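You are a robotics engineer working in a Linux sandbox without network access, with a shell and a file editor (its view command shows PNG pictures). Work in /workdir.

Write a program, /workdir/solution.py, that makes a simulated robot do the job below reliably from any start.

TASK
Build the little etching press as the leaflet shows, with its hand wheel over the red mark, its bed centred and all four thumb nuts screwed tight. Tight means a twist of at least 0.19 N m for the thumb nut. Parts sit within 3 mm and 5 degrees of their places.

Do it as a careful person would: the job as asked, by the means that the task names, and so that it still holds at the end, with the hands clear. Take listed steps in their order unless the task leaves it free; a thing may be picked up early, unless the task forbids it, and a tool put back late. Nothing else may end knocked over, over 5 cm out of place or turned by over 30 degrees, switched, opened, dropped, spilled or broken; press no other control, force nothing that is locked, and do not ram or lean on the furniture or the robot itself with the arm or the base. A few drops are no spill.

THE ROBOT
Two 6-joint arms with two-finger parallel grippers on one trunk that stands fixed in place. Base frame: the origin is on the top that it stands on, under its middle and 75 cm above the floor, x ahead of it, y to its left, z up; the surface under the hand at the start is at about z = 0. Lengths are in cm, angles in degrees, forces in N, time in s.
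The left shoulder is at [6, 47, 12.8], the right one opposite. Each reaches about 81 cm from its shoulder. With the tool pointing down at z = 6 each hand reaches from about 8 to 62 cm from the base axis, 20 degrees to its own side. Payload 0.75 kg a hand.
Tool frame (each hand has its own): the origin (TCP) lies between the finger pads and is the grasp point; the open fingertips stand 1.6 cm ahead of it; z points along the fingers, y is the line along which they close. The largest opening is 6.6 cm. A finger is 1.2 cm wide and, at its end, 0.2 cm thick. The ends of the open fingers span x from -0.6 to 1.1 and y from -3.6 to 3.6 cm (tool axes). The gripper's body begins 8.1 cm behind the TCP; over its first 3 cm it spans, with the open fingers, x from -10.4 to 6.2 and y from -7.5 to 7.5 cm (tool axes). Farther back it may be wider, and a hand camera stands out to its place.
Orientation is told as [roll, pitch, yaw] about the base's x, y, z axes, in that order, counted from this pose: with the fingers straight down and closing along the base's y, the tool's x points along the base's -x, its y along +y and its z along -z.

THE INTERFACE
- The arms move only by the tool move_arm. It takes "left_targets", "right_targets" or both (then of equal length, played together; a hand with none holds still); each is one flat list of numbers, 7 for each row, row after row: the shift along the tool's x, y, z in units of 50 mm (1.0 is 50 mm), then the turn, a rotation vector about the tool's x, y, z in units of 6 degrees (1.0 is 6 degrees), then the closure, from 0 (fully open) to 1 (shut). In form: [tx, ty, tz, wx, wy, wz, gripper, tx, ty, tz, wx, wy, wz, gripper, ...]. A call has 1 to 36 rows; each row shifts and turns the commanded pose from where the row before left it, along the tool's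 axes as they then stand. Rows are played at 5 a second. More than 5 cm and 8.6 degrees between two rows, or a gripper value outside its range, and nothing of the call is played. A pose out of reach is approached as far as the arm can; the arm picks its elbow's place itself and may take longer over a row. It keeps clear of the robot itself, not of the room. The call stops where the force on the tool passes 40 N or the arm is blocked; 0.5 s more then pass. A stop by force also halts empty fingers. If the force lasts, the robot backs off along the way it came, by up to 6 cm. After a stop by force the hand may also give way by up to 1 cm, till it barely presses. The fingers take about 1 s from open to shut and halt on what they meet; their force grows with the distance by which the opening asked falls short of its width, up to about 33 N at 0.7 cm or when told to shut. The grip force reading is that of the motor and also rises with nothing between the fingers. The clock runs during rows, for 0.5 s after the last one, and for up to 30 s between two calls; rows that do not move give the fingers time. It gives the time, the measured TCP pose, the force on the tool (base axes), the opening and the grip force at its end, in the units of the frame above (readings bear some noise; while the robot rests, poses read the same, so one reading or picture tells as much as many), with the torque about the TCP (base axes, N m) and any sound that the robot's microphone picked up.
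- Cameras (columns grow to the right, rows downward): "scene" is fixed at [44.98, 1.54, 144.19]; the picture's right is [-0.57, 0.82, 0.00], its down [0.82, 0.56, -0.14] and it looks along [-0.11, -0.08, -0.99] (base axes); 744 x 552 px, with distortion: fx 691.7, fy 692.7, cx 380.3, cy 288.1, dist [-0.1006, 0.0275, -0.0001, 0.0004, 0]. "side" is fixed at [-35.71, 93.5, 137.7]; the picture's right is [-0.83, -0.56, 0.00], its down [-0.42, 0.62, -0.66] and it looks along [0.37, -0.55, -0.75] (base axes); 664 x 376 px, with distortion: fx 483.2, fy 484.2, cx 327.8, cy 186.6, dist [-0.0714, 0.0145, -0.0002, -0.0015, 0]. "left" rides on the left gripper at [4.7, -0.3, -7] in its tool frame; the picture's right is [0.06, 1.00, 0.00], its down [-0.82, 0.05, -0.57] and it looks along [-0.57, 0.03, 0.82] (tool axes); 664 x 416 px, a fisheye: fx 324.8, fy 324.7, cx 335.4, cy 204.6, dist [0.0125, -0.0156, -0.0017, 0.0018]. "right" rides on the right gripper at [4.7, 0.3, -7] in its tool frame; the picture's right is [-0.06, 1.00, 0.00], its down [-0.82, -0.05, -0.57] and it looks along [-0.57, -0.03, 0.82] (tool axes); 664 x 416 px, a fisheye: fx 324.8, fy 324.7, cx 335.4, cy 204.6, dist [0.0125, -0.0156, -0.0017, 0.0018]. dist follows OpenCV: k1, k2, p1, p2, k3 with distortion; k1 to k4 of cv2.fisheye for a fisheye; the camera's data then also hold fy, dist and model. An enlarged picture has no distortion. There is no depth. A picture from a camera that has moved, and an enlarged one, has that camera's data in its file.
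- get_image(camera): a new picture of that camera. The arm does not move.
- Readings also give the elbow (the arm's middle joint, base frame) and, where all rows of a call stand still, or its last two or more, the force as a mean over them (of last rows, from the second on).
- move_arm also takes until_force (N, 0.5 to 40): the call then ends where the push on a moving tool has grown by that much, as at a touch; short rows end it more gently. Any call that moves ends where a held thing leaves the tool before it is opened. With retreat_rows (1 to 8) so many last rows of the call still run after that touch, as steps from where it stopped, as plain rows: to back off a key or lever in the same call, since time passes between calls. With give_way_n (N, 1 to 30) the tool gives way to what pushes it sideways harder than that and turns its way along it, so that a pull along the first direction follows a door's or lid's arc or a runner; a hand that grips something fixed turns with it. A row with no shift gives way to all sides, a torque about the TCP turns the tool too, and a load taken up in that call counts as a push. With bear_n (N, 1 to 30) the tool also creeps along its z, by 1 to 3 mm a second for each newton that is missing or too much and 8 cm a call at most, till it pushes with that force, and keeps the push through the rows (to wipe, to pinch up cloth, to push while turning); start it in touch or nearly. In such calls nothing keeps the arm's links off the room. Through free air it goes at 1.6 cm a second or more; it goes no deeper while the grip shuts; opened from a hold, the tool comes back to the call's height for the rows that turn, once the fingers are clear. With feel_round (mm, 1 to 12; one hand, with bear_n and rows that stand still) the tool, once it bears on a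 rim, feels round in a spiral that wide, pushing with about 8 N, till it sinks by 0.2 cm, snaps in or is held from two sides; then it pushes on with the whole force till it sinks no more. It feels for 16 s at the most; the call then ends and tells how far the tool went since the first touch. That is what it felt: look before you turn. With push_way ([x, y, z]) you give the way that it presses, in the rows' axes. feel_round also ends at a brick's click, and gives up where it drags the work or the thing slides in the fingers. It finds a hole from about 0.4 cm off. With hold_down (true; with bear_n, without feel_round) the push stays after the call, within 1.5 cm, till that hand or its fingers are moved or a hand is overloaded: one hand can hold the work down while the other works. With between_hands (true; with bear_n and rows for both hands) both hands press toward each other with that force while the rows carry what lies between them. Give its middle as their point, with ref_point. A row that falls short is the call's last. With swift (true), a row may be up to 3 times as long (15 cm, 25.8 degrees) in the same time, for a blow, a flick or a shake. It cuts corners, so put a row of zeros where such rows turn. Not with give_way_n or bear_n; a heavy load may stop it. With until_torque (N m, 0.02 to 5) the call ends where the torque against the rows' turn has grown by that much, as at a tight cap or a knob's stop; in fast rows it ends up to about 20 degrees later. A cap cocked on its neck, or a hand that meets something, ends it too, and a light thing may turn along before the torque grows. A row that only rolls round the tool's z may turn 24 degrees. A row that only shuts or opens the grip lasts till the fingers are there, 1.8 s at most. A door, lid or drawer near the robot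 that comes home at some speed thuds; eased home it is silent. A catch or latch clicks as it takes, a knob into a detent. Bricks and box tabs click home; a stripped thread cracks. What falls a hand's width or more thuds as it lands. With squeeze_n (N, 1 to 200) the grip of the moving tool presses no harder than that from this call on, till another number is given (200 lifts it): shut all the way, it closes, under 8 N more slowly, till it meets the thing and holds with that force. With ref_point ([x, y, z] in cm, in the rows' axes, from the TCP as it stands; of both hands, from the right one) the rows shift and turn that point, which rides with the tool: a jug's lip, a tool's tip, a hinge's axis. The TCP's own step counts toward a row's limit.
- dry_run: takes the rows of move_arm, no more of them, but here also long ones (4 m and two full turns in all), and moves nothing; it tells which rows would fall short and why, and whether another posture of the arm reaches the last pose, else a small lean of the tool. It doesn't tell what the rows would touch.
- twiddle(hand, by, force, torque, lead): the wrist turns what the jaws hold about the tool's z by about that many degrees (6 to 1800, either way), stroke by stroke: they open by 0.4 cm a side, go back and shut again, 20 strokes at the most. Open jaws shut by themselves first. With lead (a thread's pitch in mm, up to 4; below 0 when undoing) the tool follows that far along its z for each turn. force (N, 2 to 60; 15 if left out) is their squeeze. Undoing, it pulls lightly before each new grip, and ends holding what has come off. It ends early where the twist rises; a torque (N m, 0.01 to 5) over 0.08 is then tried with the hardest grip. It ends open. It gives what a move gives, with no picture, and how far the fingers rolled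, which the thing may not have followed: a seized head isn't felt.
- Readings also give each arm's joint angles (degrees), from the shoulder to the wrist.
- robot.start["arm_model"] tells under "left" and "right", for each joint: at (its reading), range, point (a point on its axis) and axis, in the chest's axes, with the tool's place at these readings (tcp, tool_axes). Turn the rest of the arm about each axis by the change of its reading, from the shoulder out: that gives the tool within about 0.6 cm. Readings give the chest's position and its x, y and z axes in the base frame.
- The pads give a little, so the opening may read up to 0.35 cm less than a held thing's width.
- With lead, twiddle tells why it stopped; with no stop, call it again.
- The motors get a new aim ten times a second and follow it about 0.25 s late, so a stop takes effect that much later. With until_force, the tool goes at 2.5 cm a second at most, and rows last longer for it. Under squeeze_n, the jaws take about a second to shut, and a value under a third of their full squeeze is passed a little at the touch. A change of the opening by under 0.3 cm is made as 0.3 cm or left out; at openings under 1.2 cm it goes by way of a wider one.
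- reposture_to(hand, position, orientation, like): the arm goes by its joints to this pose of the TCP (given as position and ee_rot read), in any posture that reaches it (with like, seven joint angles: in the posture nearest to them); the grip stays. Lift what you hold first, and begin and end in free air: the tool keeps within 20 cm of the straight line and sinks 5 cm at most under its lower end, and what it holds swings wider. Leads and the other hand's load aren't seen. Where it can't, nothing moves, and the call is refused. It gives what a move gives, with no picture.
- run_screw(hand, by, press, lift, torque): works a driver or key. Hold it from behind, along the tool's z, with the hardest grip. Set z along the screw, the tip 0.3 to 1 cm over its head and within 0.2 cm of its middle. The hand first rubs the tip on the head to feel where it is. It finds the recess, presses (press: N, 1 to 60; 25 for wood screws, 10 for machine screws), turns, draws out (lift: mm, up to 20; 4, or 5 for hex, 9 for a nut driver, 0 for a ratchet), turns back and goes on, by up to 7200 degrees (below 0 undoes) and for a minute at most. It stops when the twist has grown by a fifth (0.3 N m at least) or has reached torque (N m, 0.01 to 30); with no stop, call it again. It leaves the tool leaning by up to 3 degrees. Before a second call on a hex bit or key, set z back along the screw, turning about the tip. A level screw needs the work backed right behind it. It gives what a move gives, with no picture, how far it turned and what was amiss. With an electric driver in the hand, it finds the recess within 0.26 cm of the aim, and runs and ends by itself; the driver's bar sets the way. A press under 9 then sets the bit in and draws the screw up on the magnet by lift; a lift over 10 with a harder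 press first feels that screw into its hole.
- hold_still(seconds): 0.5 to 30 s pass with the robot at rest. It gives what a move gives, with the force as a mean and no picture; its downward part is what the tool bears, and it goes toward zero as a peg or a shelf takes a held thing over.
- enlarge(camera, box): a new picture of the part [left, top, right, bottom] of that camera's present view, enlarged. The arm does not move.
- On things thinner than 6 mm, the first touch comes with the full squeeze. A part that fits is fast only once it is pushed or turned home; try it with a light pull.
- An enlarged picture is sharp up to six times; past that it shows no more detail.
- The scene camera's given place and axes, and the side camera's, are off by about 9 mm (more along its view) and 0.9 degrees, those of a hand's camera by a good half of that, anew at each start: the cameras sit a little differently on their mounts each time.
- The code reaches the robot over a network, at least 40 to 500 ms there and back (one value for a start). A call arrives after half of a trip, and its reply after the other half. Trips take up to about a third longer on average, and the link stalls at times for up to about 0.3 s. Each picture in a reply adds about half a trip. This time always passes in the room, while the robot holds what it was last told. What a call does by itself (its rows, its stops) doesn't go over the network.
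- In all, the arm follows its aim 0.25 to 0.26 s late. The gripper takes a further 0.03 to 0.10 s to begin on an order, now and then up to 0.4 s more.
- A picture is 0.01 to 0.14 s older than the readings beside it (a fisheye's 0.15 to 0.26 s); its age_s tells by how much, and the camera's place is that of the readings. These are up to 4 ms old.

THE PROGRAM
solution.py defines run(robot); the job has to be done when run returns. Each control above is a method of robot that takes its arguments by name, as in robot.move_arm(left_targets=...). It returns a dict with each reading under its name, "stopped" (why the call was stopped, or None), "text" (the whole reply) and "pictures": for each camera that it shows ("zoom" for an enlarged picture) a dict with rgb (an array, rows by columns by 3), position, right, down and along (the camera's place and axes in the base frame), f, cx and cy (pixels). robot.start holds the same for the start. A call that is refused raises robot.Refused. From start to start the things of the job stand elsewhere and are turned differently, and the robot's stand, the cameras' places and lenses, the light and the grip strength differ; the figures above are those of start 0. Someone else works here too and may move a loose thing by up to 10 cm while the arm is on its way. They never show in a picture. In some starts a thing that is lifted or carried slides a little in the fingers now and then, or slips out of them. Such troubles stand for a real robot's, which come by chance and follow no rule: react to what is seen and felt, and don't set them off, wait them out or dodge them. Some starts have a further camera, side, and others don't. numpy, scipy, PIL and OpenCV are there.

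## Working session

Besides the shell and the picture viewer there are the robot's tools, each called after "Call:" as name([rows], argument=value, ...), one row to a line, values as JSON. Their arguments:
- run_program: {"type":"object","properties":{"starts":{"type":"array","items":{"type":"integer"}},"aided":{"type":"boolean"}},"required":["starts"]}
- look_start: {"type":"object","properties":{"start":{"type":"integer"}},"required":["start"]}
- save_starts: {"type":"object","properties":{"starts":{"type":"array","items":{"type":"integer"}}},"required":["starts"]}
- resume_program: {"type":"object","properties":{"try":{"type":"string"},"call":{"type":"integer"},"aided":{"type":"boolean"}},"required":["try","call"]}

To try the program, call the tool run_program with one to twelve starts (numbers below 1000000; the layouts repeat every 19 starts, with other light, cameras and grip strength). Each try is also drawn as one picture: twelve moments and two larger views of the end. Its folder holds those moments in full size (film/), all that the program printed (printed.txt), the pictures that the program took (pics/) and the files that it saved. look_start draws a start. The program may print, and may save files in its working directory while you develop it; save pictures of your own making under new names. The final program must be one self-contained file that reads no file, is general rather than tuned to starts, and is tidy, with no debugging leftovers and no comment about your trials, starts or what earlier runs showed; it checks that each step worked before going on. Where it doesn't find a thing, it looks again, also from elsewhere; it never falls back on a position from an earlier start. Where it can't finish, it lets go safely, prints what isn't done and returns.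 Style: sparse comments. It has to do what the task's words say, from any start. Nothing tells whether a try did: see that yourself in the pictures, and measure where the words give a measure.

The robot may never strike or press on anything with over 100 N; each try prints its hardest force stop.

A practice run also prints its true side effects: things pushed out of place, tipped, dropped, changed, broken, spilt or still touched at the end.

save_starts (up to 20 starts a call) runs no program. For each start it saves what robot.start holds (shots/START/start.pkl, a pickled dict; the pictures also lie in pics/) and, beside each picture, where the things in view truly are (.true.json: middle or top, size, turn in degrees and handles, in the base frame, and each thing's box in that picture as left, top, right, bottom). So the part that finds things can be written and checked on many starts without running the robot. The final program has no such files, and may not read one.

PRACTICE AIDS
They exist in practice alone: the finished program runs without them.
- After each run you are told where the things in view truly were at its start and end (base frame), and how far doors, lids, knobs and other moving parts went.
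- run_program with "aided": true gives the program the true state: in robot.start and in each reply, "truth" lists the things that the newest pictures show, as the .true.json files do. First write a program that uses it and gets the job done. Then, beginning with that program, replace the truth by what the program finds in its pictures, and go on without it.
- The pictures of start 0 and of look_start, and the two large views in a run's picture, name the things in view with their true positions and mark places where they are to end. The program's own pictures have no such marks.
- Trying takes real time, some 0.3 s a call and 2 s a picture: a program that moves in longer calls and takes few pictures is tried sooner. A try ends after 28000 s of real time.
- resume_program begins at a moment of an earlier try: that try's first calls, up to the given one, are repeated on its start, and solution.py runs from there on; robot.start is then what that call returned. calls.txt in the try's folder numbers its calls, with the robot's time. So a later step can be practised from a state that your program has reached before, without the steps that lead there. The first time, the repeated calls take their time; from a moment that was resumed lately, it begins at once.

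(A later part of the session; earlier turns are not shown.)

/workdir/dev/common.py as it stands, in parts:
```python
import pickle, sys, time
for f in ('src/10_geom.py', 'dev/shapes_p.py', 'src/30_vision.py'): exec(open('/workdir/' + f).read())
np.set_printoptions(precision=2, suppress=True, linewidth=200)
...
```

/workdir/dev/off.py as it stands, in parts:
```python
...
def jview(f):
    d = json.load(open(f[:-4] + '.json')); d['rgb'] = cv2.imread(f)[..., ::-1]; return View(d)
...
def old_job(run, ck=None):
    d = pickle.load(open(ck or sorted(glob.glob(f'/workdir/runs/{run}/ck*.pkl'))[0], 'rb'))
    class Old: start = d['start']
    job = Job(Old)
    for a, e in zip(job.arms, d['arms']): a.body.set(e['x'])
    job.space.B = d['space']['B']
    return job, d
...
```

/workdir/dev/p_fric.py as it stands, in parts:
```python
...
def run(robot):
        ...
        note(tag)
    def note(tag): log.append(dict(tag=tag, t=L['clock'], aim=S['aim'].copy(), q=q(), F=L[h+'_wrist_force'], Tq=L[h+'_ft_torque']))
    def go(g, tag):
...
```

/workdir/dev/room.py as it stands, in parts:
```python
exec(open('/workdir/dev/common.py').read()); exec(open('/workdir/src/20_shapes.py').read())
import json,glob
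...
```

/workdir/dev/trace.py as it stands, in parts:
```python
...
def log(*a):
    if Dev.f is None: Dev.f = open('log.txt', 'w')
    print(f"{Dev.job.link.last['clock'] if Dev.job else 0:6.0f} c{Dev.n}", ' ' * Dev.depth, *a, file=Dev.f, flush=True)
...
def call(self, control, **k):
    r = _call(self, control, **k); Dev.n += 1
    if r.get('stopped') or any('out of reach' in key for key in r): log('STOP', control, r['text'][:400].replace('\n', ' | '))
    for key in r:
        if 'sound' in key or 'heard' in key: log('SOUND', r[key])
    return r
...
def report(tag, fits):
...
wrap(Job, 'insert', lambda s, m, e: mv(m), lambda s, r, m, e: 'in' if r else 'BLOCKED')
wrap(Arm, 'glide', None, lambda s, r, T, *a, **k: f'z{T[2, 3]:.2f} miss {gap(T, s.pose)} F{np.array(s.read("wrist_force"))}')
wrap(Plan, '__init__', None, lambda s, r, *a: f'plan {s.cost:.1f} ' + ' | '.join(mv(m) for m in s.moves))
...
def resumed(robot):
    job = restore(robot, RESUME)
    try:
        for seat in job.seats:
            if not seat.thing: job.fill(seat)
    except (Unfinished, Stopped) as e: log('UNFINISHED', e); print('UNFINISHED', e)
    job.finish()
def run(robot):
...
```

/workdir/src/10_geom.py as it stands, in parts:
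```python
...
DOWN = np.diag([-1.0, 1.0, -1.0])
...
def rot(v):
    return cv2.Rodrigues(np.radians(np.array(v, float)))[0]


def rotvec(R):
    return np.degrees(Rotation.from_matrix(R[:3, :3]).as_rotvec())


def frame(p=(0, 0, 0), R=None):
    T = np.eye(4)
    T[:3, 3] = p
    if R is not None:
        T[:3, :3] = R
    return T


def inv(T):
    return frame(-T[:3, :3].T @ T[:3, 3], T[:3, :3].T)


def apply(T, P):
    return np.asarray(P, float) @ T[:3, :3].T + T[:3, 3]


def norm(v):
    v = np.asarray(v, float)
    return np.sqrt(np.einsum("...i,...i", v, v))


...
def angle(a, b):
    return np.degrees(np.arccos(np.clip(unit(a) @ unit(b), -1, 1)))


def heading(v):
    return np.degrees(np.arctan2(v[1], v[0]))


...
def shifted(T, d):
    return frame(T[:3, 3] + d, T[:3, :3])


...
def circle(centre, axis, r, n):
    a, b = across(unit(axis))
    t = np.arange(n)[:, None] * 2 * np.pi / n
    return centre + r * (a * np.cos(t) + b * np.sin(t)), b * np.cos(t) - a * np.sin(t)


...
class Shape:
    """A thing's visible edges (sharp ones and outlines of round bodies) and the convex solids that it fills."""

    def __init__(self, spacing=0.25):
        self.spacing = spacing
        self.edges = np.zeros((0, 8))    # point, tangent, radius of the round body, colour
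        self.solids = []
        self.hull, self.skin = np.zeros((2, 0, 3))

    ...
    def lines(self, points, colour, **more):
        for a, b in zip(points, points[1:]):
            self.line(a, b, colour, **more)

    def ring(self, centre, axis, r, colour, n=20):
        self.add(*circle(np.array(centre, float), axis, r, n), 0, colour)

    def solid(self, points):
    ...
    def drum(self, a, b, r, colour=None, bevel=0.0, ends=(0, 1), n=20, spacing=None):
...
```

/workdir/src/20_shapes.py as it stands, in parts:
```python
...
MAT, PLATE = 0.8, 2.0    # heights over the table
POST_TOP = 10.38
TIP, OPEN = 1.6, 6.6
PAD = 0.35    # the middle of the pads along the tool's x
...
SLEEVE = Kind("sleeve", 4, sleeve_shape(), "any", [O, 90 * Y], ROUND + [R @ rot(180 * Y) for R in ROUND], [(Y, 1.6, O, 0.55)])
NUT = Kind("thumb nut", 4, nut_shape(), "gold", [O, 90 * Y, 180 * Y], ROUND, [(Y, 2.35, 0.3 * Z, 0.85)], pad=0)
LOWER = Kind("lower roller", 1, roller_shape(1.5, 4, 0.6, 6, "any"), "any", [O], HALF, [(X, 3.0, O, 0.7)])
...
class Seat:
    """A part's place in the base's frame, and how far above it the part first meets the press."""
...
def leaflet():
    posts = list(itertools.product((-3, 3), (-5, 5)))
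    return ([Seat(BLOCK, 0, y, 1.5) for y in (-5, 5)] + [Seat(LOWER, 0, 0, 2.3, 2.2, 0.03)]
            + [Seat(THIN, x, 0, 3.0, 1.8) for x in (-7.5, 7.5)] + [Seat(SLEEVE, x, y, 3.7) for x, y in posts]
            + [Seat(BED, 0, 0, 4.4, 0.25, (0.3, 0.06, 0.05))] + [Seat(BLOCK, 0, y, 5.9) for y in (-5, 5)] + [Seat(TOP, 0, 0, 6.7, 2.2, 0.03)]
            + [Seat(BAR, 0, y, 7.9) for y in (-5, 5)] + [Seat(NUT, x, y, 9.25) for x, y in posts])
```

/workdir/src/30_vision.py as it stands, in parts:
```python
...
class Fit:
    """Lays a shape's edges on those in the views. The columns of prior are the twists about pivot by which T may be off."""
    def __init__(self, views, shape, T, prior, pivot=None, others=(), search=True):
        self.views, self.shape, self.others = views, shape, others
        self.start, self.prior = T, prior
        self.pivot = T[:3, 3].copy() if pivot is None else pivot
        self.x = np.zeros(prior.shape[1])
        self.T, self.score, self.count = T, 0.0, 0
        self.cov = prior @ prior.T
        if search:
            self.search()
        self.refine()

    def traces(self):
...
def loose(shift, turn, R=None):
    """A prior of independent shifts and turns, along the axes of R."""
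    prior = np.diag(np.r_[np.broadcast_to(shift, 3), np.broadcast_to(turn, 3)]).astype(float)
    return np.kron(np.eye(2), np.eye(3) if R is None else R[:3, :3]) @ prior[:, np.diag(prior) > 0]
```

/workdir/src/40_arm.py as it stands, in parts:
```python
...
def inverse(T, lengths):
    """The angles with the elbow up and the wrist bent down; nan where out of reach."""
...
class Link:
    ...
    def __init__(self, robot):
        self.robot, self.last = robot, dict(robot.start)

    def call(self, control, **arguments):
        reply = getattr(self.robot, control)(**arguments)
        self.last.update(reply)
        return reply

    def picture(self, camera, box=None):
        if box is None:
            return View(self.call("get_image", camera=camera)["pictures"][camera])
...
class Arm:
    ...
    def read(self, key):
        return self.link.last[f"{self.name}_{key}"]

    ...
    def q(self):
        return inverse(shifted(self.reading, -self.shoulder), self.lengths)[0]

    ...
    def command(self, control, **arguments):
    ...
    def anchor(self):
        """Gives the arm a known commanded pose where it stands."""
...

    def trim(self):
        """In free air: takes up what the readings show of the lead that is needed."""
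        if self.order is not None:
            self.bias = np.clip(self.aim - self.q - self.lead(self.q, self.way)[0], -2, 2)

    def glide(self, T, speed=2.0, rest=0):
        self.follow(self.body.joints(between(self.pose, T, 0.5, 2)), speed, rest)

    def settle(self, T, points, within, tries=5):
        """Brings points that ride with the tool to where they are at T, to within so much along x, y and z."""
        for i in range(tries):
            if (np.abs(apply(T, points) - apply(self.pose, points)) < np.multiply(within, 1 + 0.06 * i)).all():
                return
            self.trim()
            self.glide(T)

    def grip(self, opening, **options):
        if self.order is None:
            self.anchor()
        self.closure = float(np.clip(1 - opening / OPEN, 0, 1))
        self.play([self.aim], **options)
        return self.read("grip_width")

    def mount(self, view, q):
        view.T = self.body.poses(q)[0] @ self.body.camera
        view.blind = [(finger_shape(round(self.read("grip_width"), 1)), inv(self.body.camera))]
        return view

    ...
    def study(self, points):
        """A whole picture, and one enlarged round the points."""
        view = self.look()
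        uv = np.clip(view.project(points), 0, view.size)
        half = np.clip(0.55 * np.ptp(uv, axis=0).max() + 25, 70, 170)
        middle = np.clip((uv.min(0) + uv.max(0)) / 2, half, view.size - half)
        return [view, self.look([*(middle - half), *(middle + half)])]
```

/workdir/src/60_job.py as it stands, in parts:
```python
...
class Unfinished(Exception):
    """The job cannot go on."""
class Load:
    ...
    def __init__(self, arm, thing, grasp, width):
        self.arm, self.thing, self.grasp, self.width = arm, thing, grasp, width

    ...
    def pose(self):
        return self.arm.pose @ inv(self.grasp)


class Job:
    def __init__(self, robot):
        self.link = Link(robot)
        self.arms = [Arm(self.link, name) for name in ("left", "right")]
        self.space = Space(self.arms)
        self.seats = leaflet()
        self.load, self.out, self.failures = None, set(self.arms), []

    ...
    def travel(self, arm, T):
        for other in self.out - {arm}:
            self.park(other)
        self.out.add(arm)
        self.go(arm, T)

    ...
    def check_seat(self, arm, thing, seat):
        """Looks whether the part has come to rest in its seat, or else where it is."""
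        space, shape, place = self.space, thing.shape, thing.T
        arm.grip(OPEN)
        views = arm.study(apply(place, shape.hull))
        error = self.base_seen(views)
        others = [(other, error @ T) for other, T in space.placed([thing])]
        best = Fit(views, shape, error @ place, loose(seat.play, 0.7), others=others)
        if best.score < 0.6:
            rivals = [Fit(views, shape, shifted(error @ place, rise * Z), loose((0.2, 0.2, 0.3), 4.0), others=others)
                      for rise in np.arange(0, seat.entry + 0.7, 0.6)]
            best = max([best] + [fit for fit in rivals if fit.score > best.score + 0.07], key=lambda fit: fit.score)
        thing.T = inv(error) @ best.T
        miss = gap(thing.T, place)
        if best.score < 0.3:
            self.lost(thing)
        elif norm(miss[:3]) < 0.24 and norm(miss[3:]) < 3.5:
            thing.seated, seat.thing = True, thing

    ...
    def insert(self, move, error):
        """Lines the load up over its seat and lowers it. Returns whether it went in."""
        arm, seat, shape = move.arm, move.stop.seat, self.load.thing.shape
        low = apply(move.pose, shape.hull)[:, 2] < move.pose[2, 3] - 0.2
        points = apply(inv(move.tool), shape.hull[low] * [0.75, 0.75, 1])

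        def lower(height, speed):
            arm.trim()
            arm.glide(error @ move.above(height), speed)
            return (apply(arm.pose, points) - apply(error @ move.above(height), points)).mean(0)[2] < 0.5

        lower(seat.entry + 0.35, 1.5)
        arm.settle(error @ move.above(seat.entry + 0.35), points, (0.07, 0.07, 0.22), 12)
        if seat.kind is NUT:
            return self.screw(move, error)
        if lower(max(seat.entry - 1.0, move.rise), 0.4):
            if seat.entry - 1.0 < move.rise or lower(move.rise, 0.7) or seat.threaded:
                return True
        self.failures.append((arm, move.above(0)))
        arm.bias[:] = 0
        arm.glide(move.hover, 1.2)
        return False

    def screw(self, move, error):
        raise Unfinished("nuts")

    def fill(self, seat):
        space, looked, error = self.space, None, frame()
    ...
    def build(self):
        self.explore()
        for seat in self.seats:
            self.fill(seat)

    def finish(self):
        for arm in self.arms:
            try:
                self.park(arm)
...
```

View /workdir/pics/m.png

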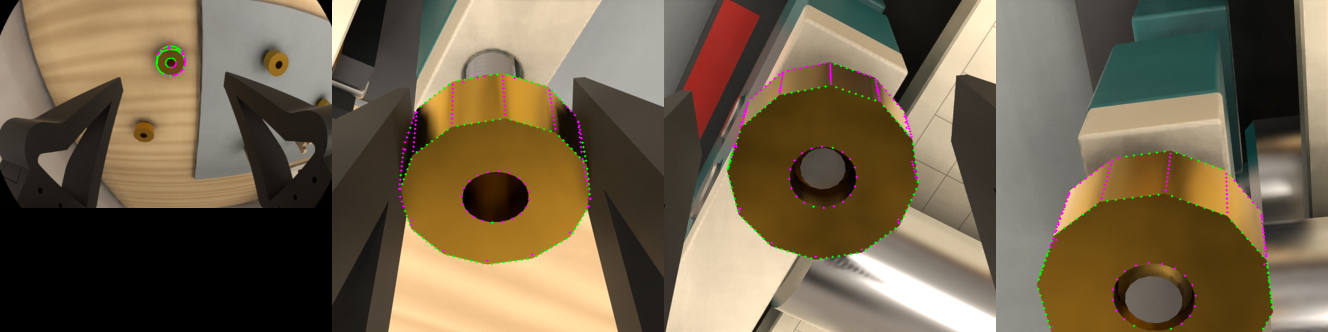

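```bash
cd /workdir && cat > dev/nut1.py <<'EOF'
exec(open('/workdir/dev/off.py').read())
def nut(R, lo, hole, neck=0.8):
    s = Shape(0.15)
    P = circle(O, Z, R, 12)[0]
    s.solid(np.r_[P + lo * Z, P + .85 * Z]); s.drum(-.85 * Z, lo * Z, neck, 'gold', ends=(0,))
    for z in (lo, .85): s.lines(list(np.r_[P, P[:1]] + z * Z), 'gold')
    for z in (-.85, .85): s.ring(z * Z, Z, hole, 'gold')
    return s
job, dd = old_job('011_start3', '/workdir/runs/011_start3/ck0746.pkl'); arm = job.arms[1]
fs = sorted(glob.glob('/workdir/runs/011_start3/pics/*zoom.png'))[-6:]
for file in fs[:3] + fs[-1:]:
    v = jview(file); q = inverse(shifted(v.T @ inv(arm.body.stated), -arm.shoulder), arm.lengths)[0]; arm.mount(v, q); v.blind = []
    T0 = job.space.B @ frame((-3, -5, 9.25)); s = nut(1.25, -.15, .42)
    f = max((Fit([v], s, T0 @ frame(z * Z, rot(Z * a)), loose((.15, .15, .3), (3, 3, 5))) for a in (0, 10, 20) for z in (0, .7, 1.4)), key=lambda f: f.score)
    print(file[-16:], f'{f.score:.2f}', (inv(T0) @ f.T)[:3, 3], rotvec(inv(T0) @ f.T))
    for lo, hole in ((-.15, .41), (-.15, .42), (-.15, .43), (-.15, .44), (-.15, .45), (-.1, .43), (-.125, .43), (-.175, .43), (-.2, .43)):
        g = Fit([v], nut(1.25, lo, hole), f.T, loose((.05, .05, .1), (2, 2, 2)))
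        print(f'   {lo} {hole} {g.score:.2f} z{(inv(T0) @ g.T)[2, 3]:.2f} t{angle(g.T[:3,2], Z):.1f}', end='')
    print()
EOF
python3 dev/nut1.py; grep -h -A8 '"thumb nut"' shots/3/pics/*scene*.true.json | head -30
```

```text
ics/805_zoom.png 0.71 [0.32 0.06 1.36] [-0.03 -0.71 21.74]
   -0.15 0.41 0.59 z1.37 t0.8   -0.15 0.42 0.70 z1.37 t0.8   -0.15 0.43 0.74 z1.37 t0.8   -0.15 0.44 0.61 z1.37 t0.8   -0.15 0.45 0.57 z1.37 t0.8   -0.1 0.43 0.62 z1.37 t0.9   -0.125 0.43 0.66 z1.38 t1.0   -0.175 0.43 0.70 z1.33 t0.6   -0.2 0.43 0.62 z1.36 t0.8
ics/809_zoom.png 0.63 [0.05 0.01 0.57] [ 0.03 -0.02 23.46]
   -0.15 0.41 0.58 z0.57 t0.1   -0.15 0.42 0.63 z0.57 t0.1   -0.15 0.43 0.71 z0.57 t0.1   -0.15 0.44 0.59 z0.57 t0.1   -0.15 0.45 0.54 z0.57 t0.1   -0.1 0.43 0.68 z0.57 t0.1   -0.125 0.43 0.69 z0.57 t0.1   -0.175 0.43 0.70 z0.56 t0.2   -0.2 0.43 0.69 z0.56 t0.2
ics/812_zoom.png 0.68 [0.22 0.17 0.22] [ -0.    -0.23 -13.49]
   -0.15 0.41 0.62 z0.22 t0.2   -0.15 0.42 0.68 z0.22 t0.2   -0.15 0.43 0.79 z0.22 t0.2   -0.15 0.44 0.66 z0.22 t0.2   -0.15 0.45 0.61 z0.22 t0.2   -0.1 0.43 0.67 z0.21 t0.2   -0.125 0.43 0.68 z0.21 t0.2   -0.175 0.43 0.78 z0.20 t0.3   -0.2 0.43 0.69 z0.21 t0.2
ics/822_zoom.png 0.57 [0.07 0.12 0.25] [  0.19  -0.06 -13.26]
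   -0.15 0.41 0.55 z0.25 t0.2   -0.15 0.42 0.56 z0.25 t0.2   -0.15 0.43 0.73 z0.25 t0.2   -0.15 0.44 0.58 z0.25 t0.2   -0.15 0.45 0.53 z0.25 t0.2   -0.1 0.43 0.61 z0.24 t0.3   -0.125 0.43 0.64 z0.26 t0.5   -0.175 0.43 0.70 z0.24 t0.6   -0.2 0.43 0.62 z0.24 t0.4
{"time_s": 0.0, "things": [{"name": "bearing block", "centre": [30.7, 24.5, 2.3], "size": [1.8, 8.4, 3.0], "yaw": 32.0, "tilt": 0, "foot_top_z": [0.8, 3.8], "box": [281, 353, 300, 398]}, {"name": "bearing block", "centre": [20.3, 21.1, 2.1], "size": [1.8, 8.4, 3.0], "yaw": 43.0, "tilt": 10, "foot_top_z": [0.0, 4.1], "box": [341, 365, 357, 413]}, {"name": "bearing block", "centre": [48.2, 15.0, 2.3], "size": [1.8, 8.4, 3.0], "yaw": -27.0, "tilt": 0, "foot_top_z": [0.8, 3.8], "box": [233, 298, 278, 326]}, {"name": "bearing block", "centre": [47.1, 28.8, 2.3], "size": [1.8, 8.4, 3.0], "yaw": -23.0, "tilt": 0, "foot_top_z": [0.8, 3.8], "box": [185, 335, 234, 369]}, {"name": "lower press roller", "centre": [37.8, 17.0, 2.6], "size": [3.0, 3.0, 12.0], "yaw": -180.0, "tilt": 90, "foot_top_z": [0.9, 4.3], "box": [265, 319, 301, 356]}, {"name": "thin bed roller", "centre": [35.8, 32.0, 2.0], "size": [1.6, 1.6, 7.8], "yaw": -180.0, "tilt": 90, "foot_top_z": [1.1, 2.9], "box": [224, 375, 257, 403]}, {"name": "thin bed roller", "centre": [41.8, 32.0, 2.0], "size": [1.6, 1.6, 7.8], "yaw": -180.0, "tilt": 90, "foot_top_z": [1.1, 2.9], "box": [201, 361, 234, 389]}, {"name": "spacer sleeve", "centre": [46.5, 1.2, 1.5], "size": [1.6, 1.6, 1.4], "yaw": 90.0, "tilt": 0, "foot_top_z": [0.8, 2.2]}, {"name": "spacer sleeve", "centre": [47.8, -31.3, 1.5], "size": [1.6, 1.6, 1.4], "yaw": -174.0, "tilt": 0, "foot_top_z": [0.8, 2.2], "box": [386, 212, 393, 220]}, {"name": "spacer sleeve", "centre": [7.0, -32.0, 0.7], "size": [1.6, 1.6, 1.4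], "yaw": -85.0, "tilt": 0, "foot_top_z": [0.0, 1.4]}, {"name": "spacer sleeve", "centre": [20.7, -32.9, 0.7], "size": [1.6, 1.6, 1.4], "yaw": -91.0, "tilt": 90, "foot_top_z": [-0.3, 1.8], "box": [486, 249, 495, 257]}, {"name": "press bed", "centre": [36.6, -15.2, 1.4], "size": [5.8, 20.0, 1.2], "yaw": -94.0, "tilt": 0, "foot_top_z": [0.8, 2.0], "box": [357, 240, 434, 289]}, {"name": "top press roller", "centre": [39.9, -31.6, 3.9], "size": [5.6, 5.6, 15.2], "yaw": -180.0, "tilt": 90, "foot_top_z": [0.8, 7.0], "box": [398, 193, 444, 234]}, {"name": "bridge bar", "centre": [27.6, 33.3, 1.3], "size": [1.8, 8.4, 1.0], "yaw": 77.0, "tilt": 0, "foot_top_z": [0.8, 1.8], "box": [253, 398, 290, 435]}, {"name": "bridge bar", "centre": [28.0, 41.9, 1.0], "size": [1.8, 8.4, 1.0], "yaw": 157.0, "tilt": 7, "foot_top_z": [0.0, 2.0], "box": [208, 431, 260, 467]}, {"name": "thumb nut", "centre": [33.8, -23.2, 1.7], "size": [2.5, 2.5, 1.7], "yaw": -120.0, "tilt": 0, "foot_top_z": [0.8, 2.5], "box": [415, 243, 425, 255]}]}
```

```bash
cd /workdir && python3 - <<'EOF'
import re
p='src/20_shapes.py'; s=open(p).read()
s=s.replace('''    s = Shape(0.15)
    s.drum(-0.17 * Z, 0.85 * Z, 1.19, "gold", n=28)
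    s.drum(-0.85 * Z, -0.17 * Z, 0.8, "gold", ends=(0,))
    for z in (-0.85, 0.85):
        s.ring(z * Z, Z, 0.42, "gold")
    return s
''','''    s = Shape(0.15, spin=10)
    s.drum(-0.15 * Z, 0.85 * Z, 1.25)
    s.drum(-0.85 * Z, -0.15 * Z, 0.8, "gold", ends=(0,))
    for rim, hole in ((-0.15, -0.85), (0.85, 0.85)):
        s.lines(circle(rim * Z, Z, 1.25, 12)[0][np.arange(13) % 12], "gold")
        s.ring(hole * Z, Z, 0.43, "gold")
    return s
''')
s=s.replace('[(Y, 2.35, 0.3 * Z, 0.85)], pad=0)','[(Y, 2.4, 0.3 * Z, 0.7)], pad=0)')
s=s.replace('[Seat(NUT, x, y, 9.25) for x, y in posts]','[Seat(NUT, x, y, NUT_SEAT + 0.9, play=(0.05, 0.05, 0.2)) for x, y in posts]')
s=s.replace('POST_TOP = 10.38\n','POST_TOP, NUT_SEAT = 10.38, 9.25\n')
open(p,'w').write(s)
p='src/10_geom.py'; s=open(p).read()
s=s.replace('''    def __init__(self, spacing=0.25):
        self.spacing = spacing
''','''    def __init__(self, spacing=0.25, spin=0):
        self.spacing, self.spin = spacing, spin    # spin: how far its turn about z is always in doubt
''')
open(p,'w').write(s)
p='src/30_vision.py'; s=open(p).read()
s=s.replace('''        self.start, self.prior = T, prior
        self.pivot = T[:3, 3].copy() if pivot is None else pivot
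        self.x = np.zeros(prior.shape[1])
        self.T, self.score, self.count = T, 0.0, 0
        self.cov = prior @ prior.T
''','''        self.pivot = T[:3, 3].copy() if pivot is None else pivot
        if shape.spin:
            prior = np.c_[prior, shape.spin * np.r_[np.radians(np.cross(T[:3, 2], self.pivot - T[:3, 3])), T[:3, 2]]]
        self.start, self.prior = T, prior
        self.x = np.zeros(prior.shape[1])
        self.T, self.score, self.count = T, 0.0, 0
        self.cov = prior @ prior.T
''')
open(p,'w').write(s)
p='src/40_arm.py'; s=open(p).read()
s=s.replace('''        self.robot, self.last = robot, dict(robot.start)

    def call(self, control, **arguments):
        reply = getattr(self.robot, control)(**arguments)
        self.last.update(reply)
        return reply

    def picture(self, camera, box=None):
        if box is None:''','''        self.robot, self.last, self.still = robot, dict(robot.start), True

    def call(self, control, **arguments):
        reply = getattr(self.robot, control)(**arguments)
        self.last.update(reply)
        self.still = control in ("hold_still", "get_image", "enlarge")
        return reply

    def picture(self, camera, box=None):
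        if not self.still:
            self.call("hold_still", seconds=0.5)
        if box is None:''')
s=s.replace('''    def trim(self):''','''    def roll(self, by, pace=23.9, **options):
        """Turns the last joint alone."""
        if self.order is None:
            self.anchor()
        n = int(np.ceil(abs(by) / pace))
        self.aim, self.order = self.aim + np.r_[np.zeros(5), by], self.order @ frame(R=rot(Z * by))
        self.command("move_arm", **{f"{self.name}_targets": [0, 0, 0, 0, 0, float(by / n / 6), self.closure] * n}, **options)

    def trim(self):''')
open(p,'w').write(s)
p='src/60_job.py'; s=open(p).read()
s=s.replace('''        if seat.kind is NUT:
            return self.screw(move, error)
''','')
s=s.replace('''    def screw(self, move, error):
        raise Unfinished("nuts")

''','')
s=s.replace('''            self.fill(seat)

    def finish''','''            self.fill(seat)
            if seat.kind is NUT:
                self.tighten(seat)

    def finish''')
s=s.replace("elif norm(miss[:3]) < 0.24 and norm(miss[3:]) < 3.5:","elif norm(miss[:3] * [1, 1, 0.4 if seat.kind is NUT else 1]) < 0.24 and norm(miss[3:5] if seat.kind is NUT else miss[3:]) < 3.5:")
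open(p,'w').write(s)
p='dev/trace.py'; s=open(p).read()
s=s.replace("            if not seat.thing: job.fill(seat)\n","            if not seat.thing: job.fill(seat)\n            if seat.kind is NUT and not getattr(seat, 'tight', False): job.tighten(seat)\n")
s=s.replace("log('STOP', control, r['text'][:400].replace('\\n', ' | '))","log('STOP', control, r.get('stopped'), [key for key in r if 'reach' in key])")
open(p,'w').write(s)
EOF
cat > dev/p_screw.py <<'EOF'
RESUME = '/workdir/runs/011_start3/ck0730.pkl'
def tighten(self, seat):
    thing = seat.thing; k = self.seats.index(seat) - len(self.seats) + 4
    arm = min(self.arms, key=lambda arm: norm(thing.T[:3, 3] - arm.shoulder))
    R = rot(Z * (heading(thing.T[:3, 3] - arm.shoulder) + 150)) @ DOWN
    def st(tag): log(tag, f'j6 {arm.q[5]:.1f} aim {arm.aim[5]:.1f} w {arm.read("grip_width")} g {arm.read("gripper_force")} F', arm.read('wrist_force'), arm.read('ft_torque'), 'tcp-nut', arm.pose[:3, 3] - thing.T[:3, 3])
    def see():
        views = arm.study(apply(thing.T, NUT.shape.hull))
        fit = Fit(views, NUT.shape, thing.T, loose((0.15, 0.15, 0.2), 1.0)); report('nut', [fit])
        if fit.score > 0.35: thing.T = fit.T
        log('NUT', (inv(self.space.B) @ fit.T)[:3, 3] - [*seat.T[:2, 3], NUT_SEAT], f'{fit.score:.2f} tilt {angle(fit.T[:3, 2], Z):.1f} yaw {heading(fit.T[:3, 0]) % 30:.1f}')
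    def place(dz=0):
        T = frame(thing.T[:3, 3] + (1.3 + dz) * Z, R)
        arm.trim(); arm.glide(T); arm.settle(T, [O], (0.12, 0.12, 0.15))
    def turn(*a, **kw):
        try: arm.roll(*a, **kw); return True
        except Stopped: return False
    arm.grip(3.6)
    self.travel(arm, frame(thing.T[:3, 3] + 4 * Z, R)); see(); place(); see()
    for i in range(14):
        place(); arm.grip(0, squeeze_n=10); st('shut')
        ok = turn(285, until_torque=0.12); st('rolled')
        if not ok: break
        arm.grip(3.6); arm.roll(-285); see()
    arm.grip(3.6); st('opened'); arm.roll(-150 - arm.q[5]); see(); place(); see()
    arm.grip(0, squeeze_n=200); st('hard')
    if k == 0:
        for i in range(14): turn(2.5); st('step')
    elif k == 1:
        turn(70, 2, until_torque=0.3); st('tight')
    elif k == 2:
        turn(100, 3, until_torque=0.3); st('tight')
        arm.grip(3.6); arm.roll(-150 - arm.q[5]); see(); place(); arm.grip(0, squeeze_n=200); st('hard')
        turn(100, 3, until_torque=0.3); st('tight')
    else:
        for i in range(30): turn(5); st('step')
    arm.grip(3.6); st('opened'); see()
    if k in (1, 2):
        arm.roll(-arm.q[5]); arm.grip(0); st('hard')
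        for i in range(8): turn(-1.5); st('undo')
        for i in range(10): turn(1.5); st('redo')
        arm.grip(3.6); see()
    arm.bias[:] = 0; arm.glide(shifted(arm.pose, 3 * Z))
Job.tighten = tighten
EOF
python3 dev/build.py dev/trace.py dev/p_screw.py
```

```text
(no output)
```

Call:
resume_program(try="011_start3", call=730, aided=true)

```text
start 3: the program ran to its end; ended at 1962 s after 629 calls; force stops 0; side effects: press nut is still touched; picture: runs/015_start3/film.png
truly, at the start (base frame, cm): bearing block middle [30.7, 24.5, 2.3], turned 32.0 degrees; bearing block middle [20.3, 21.1, 2.1], turned 43.0 degrees; bearing block middle [48.2, 15.0, 2.3], turned -27.0 degrees; bearing block middle [47.1, 28.8, 2.3], turned -23.0 degrees; lower press roller middle [37.8, 17.0, 2.6], turned -180.0 degrees; thin bed roller middle [35.8, 32.0, 2.0], turned -180.0 degrees; thin bed roller middle [41.8, 32.0, 2.0], turned -180.0 degrees; spacer sleeve middle [46.5, 1.2, 1.5], turned 90.0 degrees; spacer sleeve middle [47.8, -31.3, 1.5], turned -174.0 degrees; spacer sleeve middle [7.0, -32.0, 0.7], turned -85.0 degrees; spacer sleeve middle [20.7, -32.9, 0.7], turned -91.0 degrees; press bed middle [36.6, -15.2, 1.4], turned -94.0 degrees; top press roller middle [39.9, -31.6, 3.9], turned -180.0 degrees; bridge bar middle [27.6, 33.3, 1.3], turned 77.0 degrees; bridge bar middle [28.0, 41.9, 1.0], turned 157.0 degrees; thumb nut middle [33.8, -23.2, 1.7], turned -120.0 degrees
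truly, at the end (base frame, cm): bearing block middle [32.4, -6.6, 3.5], turned -94.0 degrees; bearing block middle [32.9, 3.3, 7.9], turned -93.0 degrees; bearing block middle [32.3, -6.7, 7.9], turned 87.0 degrees; bearing block middle [32.9, 3.3, 3.5], turned -93.0 degrees; lower press roller middle [32.7, -1.6, 4.3], turned 177.0 degrees; thin bed roller middle [40.1, -2.2, 5.0], turned 177.0 degrees; thin bed roller middle [25.1, -1.3, 5.0], turned 177.0 degrees; spacer sleeve middle [29.9, 3.5, 5.7], turned -41.0 degrees; spacer sleeve middle [35.4, -6.8, 5.7], turned 127.0 degrees; spacer sleeve middle [29.4, -6.6, 5.7], turned 95.0 degrees; spacer sleeve middle [35.9, 3.1, 5.7], turned -115.0 degrees; press bed middle [32.7, -1.7, 6.4], turned 87.0 degrees; top press roller middle [32.8, -0.2, 8.7], turned -3.0 degrees; bridge bar middle [32.3, -6.7, 9.9], turned -93.0 degrees; bridge bar middle [33.0, 3.3, 9.9], turned -93.0 degrees; thumb nut middle [32.9, -43.0, 23.5], turned -113.0 degrees
UNFINISHED a thumb nut would not go into its place
```

```bash
cd /workdir; grep -v "glide\|fit \|__init__" runs/015_start3/log.txt | cut -c1-200 | head -150
```

```text
  1161 c730  fill ======== thumb nut [-3.   -5.   10.15] cpu1 MB116
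  1169 c736   refind -> [ 27.48 -44.74   0.88] yaw4 tilt0.0
  1169 c736   pick right (27.5,-44.7,0.9) l0 e129 r0.00 o4.0
  1176 c741   pick -> ok w2.23
  1185 c745   inspect -> True held [0.14 0.02 1.37] w2.2
  1185 c745   base_seen -> [ 0.03 -0.03  0.   -0.09 -0.03 -0.02]
  1185 c745   insert right (29.2,-5.8,12.2) l5 e54 r0.10 o3.3
  1189 c748   insert -> in
  1194 c754    base_seen -> [ 0.06 -0.03  0.01 -0.12 -0.06  0.01]
  1194 c754   check_seat -> SEATED [ 0.    0.03 -0.2 ]
  1198 c759  NUT [0.05 0.03 0.74] 0.64 tilt 0.1 yaw 0.9
  1203 c765  NUT [0.05 0.   0.73] 0.71 tilt 0.2 yaw 0.9
  1206 c767  shut j6 -152.2 aim -152.5 w 2.34 g 8.9 F [-2.5, -3.9, 0.0] [0.03, 0.02, 0.05] tcp-nut [-0.    0.06  1.23]
  1209 c768  rolled j6 132.1 aim 132.5 w 2.3 g 8.0 F [-2.1, -4.0, -0.6] [-0.06, -0.04, 0.06] tcp-nut [-0.01  0.06  1.15]
  1214 c773  NUT [0.05 0.   0.63] 0.71 tilt 0.1 yaw 14.0
  1219 c778  shut j6 -152.5 aim -152.4 w 2.38 g 7.5 F [-1.3, -3.6, 0.8] [-0.06, 0.01, -0.01] tcp-nut [-0.11  0.01  1.22]
  1222 c779  rolled j6 132.2 aim 132.6 w 2.27 g 8.3 F [-0.2, -4.7, -0.4] [0.03, -0.02, 0.08] tcp-nut [-0.01  0.05  1.14]
  1228 c784  NUT [0.07 0.01 0.56] 0.70 tilt 0.1 yaw 9.1
  1234 c790  shut j6 -151.1 aim -151.2 w 2.38 g 7.9 F [-1.0, -1.8, 1.9] [-0.09, 0.05, 0.01] tcp-nut [0.12 0.09 1.21]
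  1238 c791  rolled j6 133.4 aim 133.8 w 2.27 g 9.2 F [-1.7, -1.7, -0.9] [-0.04, 0.1, 0.03] tcp-nut [-0.07  0.23  1.11]
  1243 c796  NUT [0.05 0.03 0.47] 0.69 tilt 0.2 yaw 9.3
  1248 c800  shut j6 -151.4 aim -151.3 w 2.38 g 8.0 F [-1.5, -2.6, 0.0] [0.0, -0.05, -0.02] tcp-nut [0.13 0.08 1.43]
  1251 c801  rolled j6 132.7 aim 133.7 w 2.27 g 8.7 F [-0.7, -1.6, 3.6] [-0.11, 0.19, 0.03] tcp-nut [-0.08  0.21  1.35]
  1256 c806  NUT [0.05 0.01 0.37] 0.70 tilt 0.2 yaw 9.8
  1260 c809  shut j6 -151.7 aim -151.7 w 2.38 g 7.7 F [-1.6, -1.7, 0.1] [-0.03, 0.03, -0.06] tcp-nut [0.08 0.06 1.2 ]
  1263 c810  rolled j6 132.4 aim 133.3 w 2.27 g 8.9 F [-0.3, -0.3, -2.2] [0.0, -0.04, 0.06] tcp-nut [-0.04  0.13  1.13]
  1268 c815  NUT [0.06 0.02 0.25] 0.73 tilt 0.1 yaw 8.7
  1272 c818  shut j6 -151.4 aim -151.6 w 2.41 g 8.1 F [-2.3, -5.3, -1.2] [0.06, 0.09, -0.03] tcp-nut [-0.01  0.03  1.32]
  1275 c819  rolled j6 133.1 aim 133.4 w 2.27 g 9.7 F [-3.1, -4.9, -0.5] [0.02, -0.09, 0.05] tcp-nut [-0.03  0.12  1.23]
  1281 c824  NUT [0.05 0.02 0.19] 0.70 tilt 0.1 yaw 8.2
  1285 c827  shut j6 -151.7 aim -151.7 w 2.41 g 8.3 F [-2.7, -3.9, 0.1] [-0.04, -0.05, 0.04] tcp-nut [-0.04  0.01  1.29]
  1288 c828  rolled j6 132.5 aim 133.3 w 2.41 g 8.1 F [-2.2, -2.5, -1.0] [0.03, -0.07, 0.06] tcp-nut [0.02 0.02 1.23]
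  1293 c833  NUT [0.07 0.03 0.05] 0.68 tilt 0.3 yaw 26.9
  1297 c836  shut j6 -151.6 aim -151.5 w 2.45 g 8.6 F [-1.8, -5.4, 0.0] [0.05, 0.03, 0.04] tcp-nut [0.08 0.09 1.16]
  1300 c837  rolled j6 133.0 aim 133.5 w 2.38 g 9.8 F [0.2, 0.6, -0.2] [-0.02, 0.07, 0.11] tcp-nut [-0.13  0.3   1.09]
  1305 c842  NUT [ 0.05  0.03 -0.02] 0.67 tilt 0.2 yaw 27.0
  1310 c845  shut j6 -151.8 aim -151.5 w 2.3 g 9.3 F [-2.6, -2.1, 1.3] [-0.01, 0.03, 0.04] tcp-nut [0.   0.03 1.16]
  1312 c846  STOP move_arm stopped in row 6 (right hand): the torque grew by the amount asked; the commanded pose is now the measured one []
  1312 c846  rolled j6 -54.2 aim 133.5 w 1.26 g 0.0 F [0.4, 0.5, 0.2] [-0.03, 0.03, -0.01] tcp-nut [ 0.92 -1.18  1.16]
  1314 c848  opened j6 -54.3 aim -54.2 w 3.6 g 0.1 F [-1.4, -1.0, -1.1] [-0.01, -0.03, 0.02] tcp-nut [ 0.94 -1.23  1.18]
  1317 c852  NUT [ 0.18  0.31 -0.02] 0.60 tilt 0.5 yaw 19.0
  1326 c861  NUT [-0.04  0.21  0.03] 0.63 tilt 0.3 yaw 18.0
  1328 c862  hard j6 -152.8 aim -153.2 w 0.0 g 26.3 F [15.2, 7.1, 6.4] [0.22, -0.11, -0.09] tcp-nut [1.35 0.16 1.4 ]
  1328 c863  step j6 -150.9 aim -150.7 w 0.0 g 25.7 F [16.7, 7.4, 5.7] [0.26, -0.1, 0.01] tcp-nut [1.34 0.14 1.4 ]
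  1329 c864  step j6 -148.5 aim -148.2 w 0.0 g 26.2 F [15.1, 5.4, 6.1] [0.27, -0.11, 0.01] tcp-nut [1.33 0.12 1.4 ]
  1330 c865  step j6 -146.1 aim -145.7 w 0.0 g 25.4 F [14.8, 6.2, 5.8] [0.29, -0.13, 0.02] tcp-nut [1.32 0.09 1.4 ]
  1331 c866  step j6 -143.6 aim -143.2 w 0.0 g 26.1 F [16.1, 5.5, 5.5] [0.26, -0.13, -0.01] tcp-nut [1.31 0.07 1.4 ]
  1332 c867  step j6 -141.1 aim -140.7 w 0.0 g 26.4 F [14.4, 6.0, 7.7] [0.23, -0.07, 0.03] tcp-nut [1.31 0.04 1.4 ]
  1332 c868  step j6 -138.7 aim -138.2 w 0.0 g 25.5 F [15.1, 5.8, 7.3] [0.18, -0.08, 0.04] tcp-nut [1.35 0.02 1.38]
  1333 c869  step j6 -136.0 aim -135.7 w 0.0 g 26.1 F [14.8, 4.2, 5.0] [0.22, -0.07, 0.06] tcp-nut [1.35 0.   1.38]
  1334 c870  step j6 -133.3 aim -133.2 w 0.0 g 26.2 F [15.4, 5.5, 7.8] [0.21, -0.02, 0.02] tcp-nut [ 1.33 -0.02  1.38]
  1335 c871  step j6 -131.0 aim -130.7 w 0.0 g 25.8 F [14.8, 3.3, 4.9] [0.29, -0.04, 0.03] tcp-nut [ 1.34 -0.04  1.41]
  1336 c872  step j6 -128.6 aim -128.2 w 0.0 g 25.9 F [13.9, 4.9, 6.3] [0.2, -0.13, 0.02] tcp-nut [ 1.34 -0.06  1.41]
  1337 c873  step j6 -126.1 aim -125.7 w 0.0 g 25.6 F [15.4, 5.1, 5.9] [0.18, -0.09, 0.0] tcp-nut [ 1.33 -0.08  1.41]
  1337 c874  step j6 -123.4 aim -123.2 w 0.0 g 26.0 F [15.2, 4.2, 4.5] [0.26, -0.08, 0.01] tcp-nut [ 1.28 -0.1   1.38]
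  1338 c875  step j6 -121.0 aim -120.7 w 0.0 g 25.9 F [14.6, 3.8, 6.9] [0.14, -0.16, 0.02] tcp-nut [ 1.27 -0.12  1.38]
  1339 c876  step j6 -118.6 aim -118.2 w 0.0 g 26.3 F [15.2, 3.6, 7.5] [0.12, -0.18, 0.01] tcp-nut [ 1.27 -0.14  1.38]
  1340 c877  opened j6 -118.4 aim -118.2 w 3.6 g 0.1 F [0.0, 0.3, 2.0] [0.0, -0.07, 0.04] tcp-nut [-2.26  0.78  0.62]
  1342 c880  NUT [-0.48  0.03 -0.03] 0.63 tilt 0.2 yaw 18.0
  1343 c881  fill ======== thumb nut [-3.    5.   10.15] cpu5 MB255
  1353 c886   refind -> [ 36.28 -48.4    0.89] yaw-1 tilt0.0
  1353 c886   pick right (36.3,-48.4,0.9) l0 e112 r0.00 o4.0
  1360 c891   pick -> ok w2.2
  1367 c895   inspect -> True held [0.11 0.02 1.08] w2.2
  1367 c895   put_down right (14.0,0.0,0.8) l1 e70 r0.00 o3.3
  1384 c905   refind -> [14.18  0.09  0.85] yaw-0 tilt0.0
  1384 c905   pick left (14.2,0.1,0.9) l0 e68 r0.00 o4.0
  1393 c912   pick -> ok w2.23
  1395 c913    STOP move_arm stopped in row 7 (left hand): the held thing left the tool; the commanded pose is now the measured one []
  1395 c913    SOUND thud
  1395 c913    go RAISED Stopped('stopped in row 7 (left hand): the held thing left the tool; the commanded pose is now the measured one')
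  1395 c913   back_off BACK left
  1397 c915   back_off BACK left
  1398 c917   search SEARCH thumb nut [18.33 -0.18  0.  ]
  1412 c925    survey -> 2
  1412 c925    find thumb nut next 0.00 | 0.78 [15.69 -0.64  0.59] yaw-0 tilt4.3
  1423 c931   refind -> [15.62 -0.56  0.84] yaw0 tilt0.0
  1423 c931   pick left (15.6,-0.6,0.8) l0 e64 r0.00 o4.0
  1432 c937   pick -> ok w2.2
  1436 c941   inspect -> True held [-0.11  0.02  0.91] w2.2
  1436 c941   base_seen -> [0. 0. 0. 0. 0. 0.]
  1436 c941   insert left (29.1,4.2,12.2) l0 e52 r0.10 o3.3
  1444 c947   insert -> BLOCKED
  1446 c951   inspect -> True held [-0.11  0.03  0.87] w2.2
  1446 c951   base_seen -> [0. 0. 0. 0. 0. 0.]
  1446 c951   insert left (29.1,4.2,12.2) l1 e54 r0.10 o3.3
  1451 c955   insert -> BLOCKED
  1454 c959   inspect -> True held [-0.11  0.03  0.87] w2.2
  1454 c959   base_seen -> [0. 0. 0. 0. 0. 0.]
  1454 c959   insert left (29.1,4.2,12.2) l1 e53 r0.10 o3.3
  1460 c964   insert -> BLOCKED
  1463 c968   inspect -> True held [-0.11  0.02  0.86] w2.2
  1463 c968   base_seen -> [-0.2   0.06 -0.08  0.16  0.37 -0.12]
  1463 c968   insert left (29.1,4.2,12.2) l1 e54 r0.10 o3.3
  1467 c971   insert -> in
  1472 c977    base_seen -> [-0.21 -0.01 -0.09  0.08  0.39 -0.19]
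  1472 c977   check_seat -> SEATED [-0.06  0.07 -0.09]
  1480 c982  NUT [-0.27  0.07  0.77] 0.61 tilt 0.3 yaw 16.1
  1484 c987  NUT [-0.26  0.03  0.78] 0.64 tilt 0.1 yaw 16.1
  1487 c989  shut j6 -151.7 aim -151.8 w 2.38 g 8.0 F [-2.1, 5.2, -0.2] [-0.06, -0.07, 0.01] tcp-nut [ 0.03 -0.02  1.25]
  1490 c990  rolled j6 132.5 aim 133.2 w 2.3 g 8.1 F [1.3, 0.5, 3.0] [0.08, 0.08, 0.04] tcp-nut [ 0.13 -0.01  1.19]
  1495 c995  NUT [-0.28  0.03  0.66] 0.61 tilt 0.2 yaw 25.5
  1499 c998  shut j6 -151.8 aim -151.9 w 2.38 g 7.4 F [-3.9, 5.0, 0.3] [-0.09, 0.0, -0.03] tcp-nut [ 0.03 -0.03  1.29]
  1502 c999  rolled j6 132.4 aim 133.1 w 2.27 g 9.8 F [0.5, 0.0, 2.6] [0.14, 0.0, 0.0] tcp-nut [ 0.15 -0.03  1.19]
  1507 c1004  NUT [-0.26  0.04  0.58] 0.63 tilt 0.1 yaw 22.7
  1513 c1010  shut j6 -151.9 aim -151.9 w 2.38 g 7.9 F [-1.5, 0.0, 0.5] [-0.09, -0.01, -0.05] tcp-nut [-0.02 -0.21  1.59]
  1517 c1011  rolled j6 132.2 aim 133.1 w 2.27 g 7.5 F [2.1, -5.0, 0.2] [0.02, 0.01, 0.04] tcp-nut [ 0.25 -0.04  1.6 ]
  1522 c1016  NUT [-0.26  0.03  0.5 ] 0.61 tilt 0.1 yaw 24.7
  1526 c1019  shut j6 -151.1 aim -151.0 w 2.38 g 8.8 F [-1.0, 0.1, -0.7] [-0.07, 0.0, 0.0] tcp-nut [0.02 0.05 1.46]
  1530 c1020  rolled j6 133.4 aim 134.0 w 2.27 g 8.7 F [-0.4, 0.1, -0.6] [-0.05, 0.07, 0.04] tcp-nut [0.01 0.04 1.46]
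  1535 c1025  NUT [-0.25  0.04  0.4 ] 0.65 tilt 0.1 yaw 21.8
  1542 c1032  shut j6 -151.5 aim -151.7 w 2.41 g 9.6 F [-3.0, 4.2, 0.1] [-0.05, -0.02, -0.03] tcp-nut [0.03 0.04 1.27]
  1545 c1033  rolled j6 132.7 aim 133.3 w 2.27 g 9.5 F [-5.9, 9.5, 0.9] [-0.03, 0.04, 0.09] tcp-nut [-0.18  0.01  1.17]
  1550 c1038  NUT [-0.25  0.03  0.29] 0.71 tilt 0.1 yaw 21.1
  1554 c1041  shut j6 -151.1 aim -150.9 w 2.38 g 7.7 F [-0.6, 3.3, 1.5] [0.0, 0.08, -0.01] tcp-nut [-0.   -0.17  1.24]
  1558 c1042  rolled j6 133.3 aim 134.1 w 2.27 g 8.7 F [-1.3, 3.6, 0.0] [-0.01, -0.13, 0.01] tcp-nut [ 0.3  -0.09  1.14]
  1563 c1047  NUT [-0.25  0.02  0.23] 0.67 tilt 0.1 yaw 23.1
  1567 c1050  shut j6 -151.4 aim -151.1 w 2.41 g 8.0 F [-3.3, 3.9, -0.7] [-0.07, -0.04, 0.0] tcp-nut [0.05 0.11 1.31]
  1570 c1051  rolled j6 133.3 aim 133.9 w 2.27 g 9.0 F [-4.8, 6.1, 2.1] [0.02, 0.04, 0.1] tcp-nut [-0.24  0.07  1.24]
  1575 c1056  NUT [-0.24  0.01  0.13] 0.66 tilt 0.1 yaw 20.8
  1579 c1059  shut j6 -151.2 aim -151.1 w 2.41 g 9.2 F [-1.8, 4.7, 0.3] [0.02, -0.08, 0.01] tcp-nut [-0.02 -0.02  1.35]
  1582 c1060  rolled j6 132.6 aim 133.9 w 2.38 g 12.8 F [2.3, -1.0, -0.4] [0.04, 0.05, 0.18] tcp-nut [ 0.36 -0.07  1.27]
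  1587 c1065  NUT [-0.25  0.01  0.04] 0.62 tilt 0.1 yaw 9.1
  1592 c1068  shut j6 -151.3 aim -151.3 w 2.27 g 8.8 F [-1.7, 4.0, 0.1] [-0.01, -0.13, 0.14] tcp-nut [ 0.03 -0.02  1.27]
  1594 c1069  STOP move_arm stopped in row 7 (left hand): the torque grew by the amount asked; the commanded pose is now the measured one []
  1594 c1069  rolled j6 -44.2 aim 133.7 w 1.04 g 0.1 F [-0.7, 1.1, -0.4] [-0.05, -0.04, -0.01] tcp-nut [-1.56  0.08  1.2 ]
  1596 c1071  opened j6 -44.5 aim -44.2 w 3.6 g 0.0 F [1.4, -2.4, 0.2] [0.03, 0.04, 0.05] tcp-nut [-1.5   0.06  1.21]
  1598 c1075  NUT [-0.01 -0.06  0.02] 0.61 tilt 0.1 yaw 1.0
  1607 c1084  NUT [ 0.07 -0.03  0.03] 0.62 tilt 0.1 yaw 8.8
  1608 c1085  hard j6 -150.7 aim -150.5 w 2.23 g 32.8 F [-2.8, 0.0, 0.7] [0.09, 0.05, 0.04] tcp-nut [0.02 0.43 1.35]
  1613 c1086  STOP move_arm stopped in row 9 (left hand): the torque grew by the amount asked; the commanded pose is now the measured one []
  1613 c1086  tight j6 -134.3 aim -80.5 w 2.23 g 33.0 F [0.1, -1.2, 1.8] [-0.05, -0.03, -0.04] tcp-nut [0.13 0.42 1.35]
  1615 c1088  opened j6 -134.4 aim -134.3 w 3.64 g 0.0 F [1.5, -0.7, -0.5] [0.04, 0.04, 0.01] tcp-nut [0.17 0.42 1.36]
  1616 c1091  NUT [ 0.04 -0.02  0.03] 0.62 tilt 0.2 yaw 22.1
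  1620 c1093  hard j6 -0.0 aim 0.1 w 2.23 g 32.8 F [-0.1, -2.4, -0.1] [0.04, 0.02, 0.05] tcp-nut [-0.08  0.24  1.39]
  1620 c1094  undo j6 -0.7 aim -1.4 w 2.2 g 33.2 F [-1.7, 0.4, -0.7] [-0.09, -0.12, -0.14] tcp-nut [-0.09  0.25  1.39]
  1621 c1095  undo j6 -1.9 aim -2.9 w 2.2 g 33.0 F [-1.6, 0.4, 0.5] [-0.1, -0.07, -0.16] tcp-nut [-0.1   0.27  1.39]
  1622 c1096  undo j6 -3.8 aim -4.4 w 2.2 g 32.7 F [-0.9, 0.8, -0.5] [-0.09, 0.0, -0.25] tcp-nut [-0.11  0.29  1.39]
  1623 c1097  undo j6 -5.1 aim -5.9 w 2.2 g 32.7 F [0.4, -1.9, 1.9] [0.08, 0.08, -0.24] tcp-nut [-0.1   0.27  1.39]
  1624 c1098  undo j6 -6.7 aim -7.4 w 2.2 g 32.7 F [-1.1, 0.7, -0.5] [-0.12, 0.02, -0.26] tcp-nut [-0.12  0.29  1.39]
  1625 c1099  undo j6 -8.1 aim -8.9 w 2.23 g 32.8 F [-0.1, -2.4, 3.7] [0.06, 0.08, -0.31] tcp-nut [-0.11  0.28  1.39]
  1626 c1100  undo j6 -9.2 aim -10.4 w 2.23 g 32.8 F [-0.7, -0.4, 0.5] [0.14, 0.01, -0.34] tcp-nut [-0.12  0.28  1.39]
  1626 c1101  undo j6 -10.8 aim -11.9 w 2.23 g 33.5 F [-0.5, 2.2, 0.0] [0.0, -0.19, -0.28] tcp-nut [-0.13  0.28  1.39]
  1627 c1102  redo j6 -11.0 aim -10.4 w 2.23 g 32.9 F [-1.5, 0.3, -0.3] [0.15, -0.02, 0.04] tcp-nut [-0.13  0.27  1.39]
  1628 c1103  redo j6 -9.7 aim -8.9 w 2.2 g 33.1 F [-1.6, 0.2, 0.0] [0.08, 0.02, 0.16] tcp-nut [-0.12  0.26  1.39]
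  1629 c1104  redo j6 -8.2 aim -7.4 w 2.2 g 33.0 F [0.4, -1.8, 0.1] [0.09, 0.05, 0.2] tcp-nut [-0.1   0.24  1.39]
  1630 c1105  redo j6 -6.8 aim -5.9 w 2.2 g 32.6 F [-0.9, -0.3, 0.0] [-0.08, -0.03, 0.25] tcp-nut [-0.1   0.23  1.39]
  1631 c1106  redo j6 -5.3 aim -4.4 w 2.2 g 32.8 F [-1.3, -1.2, 0.7] [-0.11, -0.05, 0.27] tcp-nut [-0.1   0.23  1.39]
  1632 c1107  redo j6 -3.9 aim -2.9 w 2.23 g 33.0 F [-0.4, -0.6, 0.7] [0.01, 0.06, 0.31] tcp-nut [-0.09  0.23  1.39]
  1632 c1108  redo j6 -2.2 aim -1.4 w 2.23 g 33.1 F [-0.7, -2.1, 1.2] [0.06, -0.02, 0.36] tcp-nut [-0.08  0.22  1.39]
```

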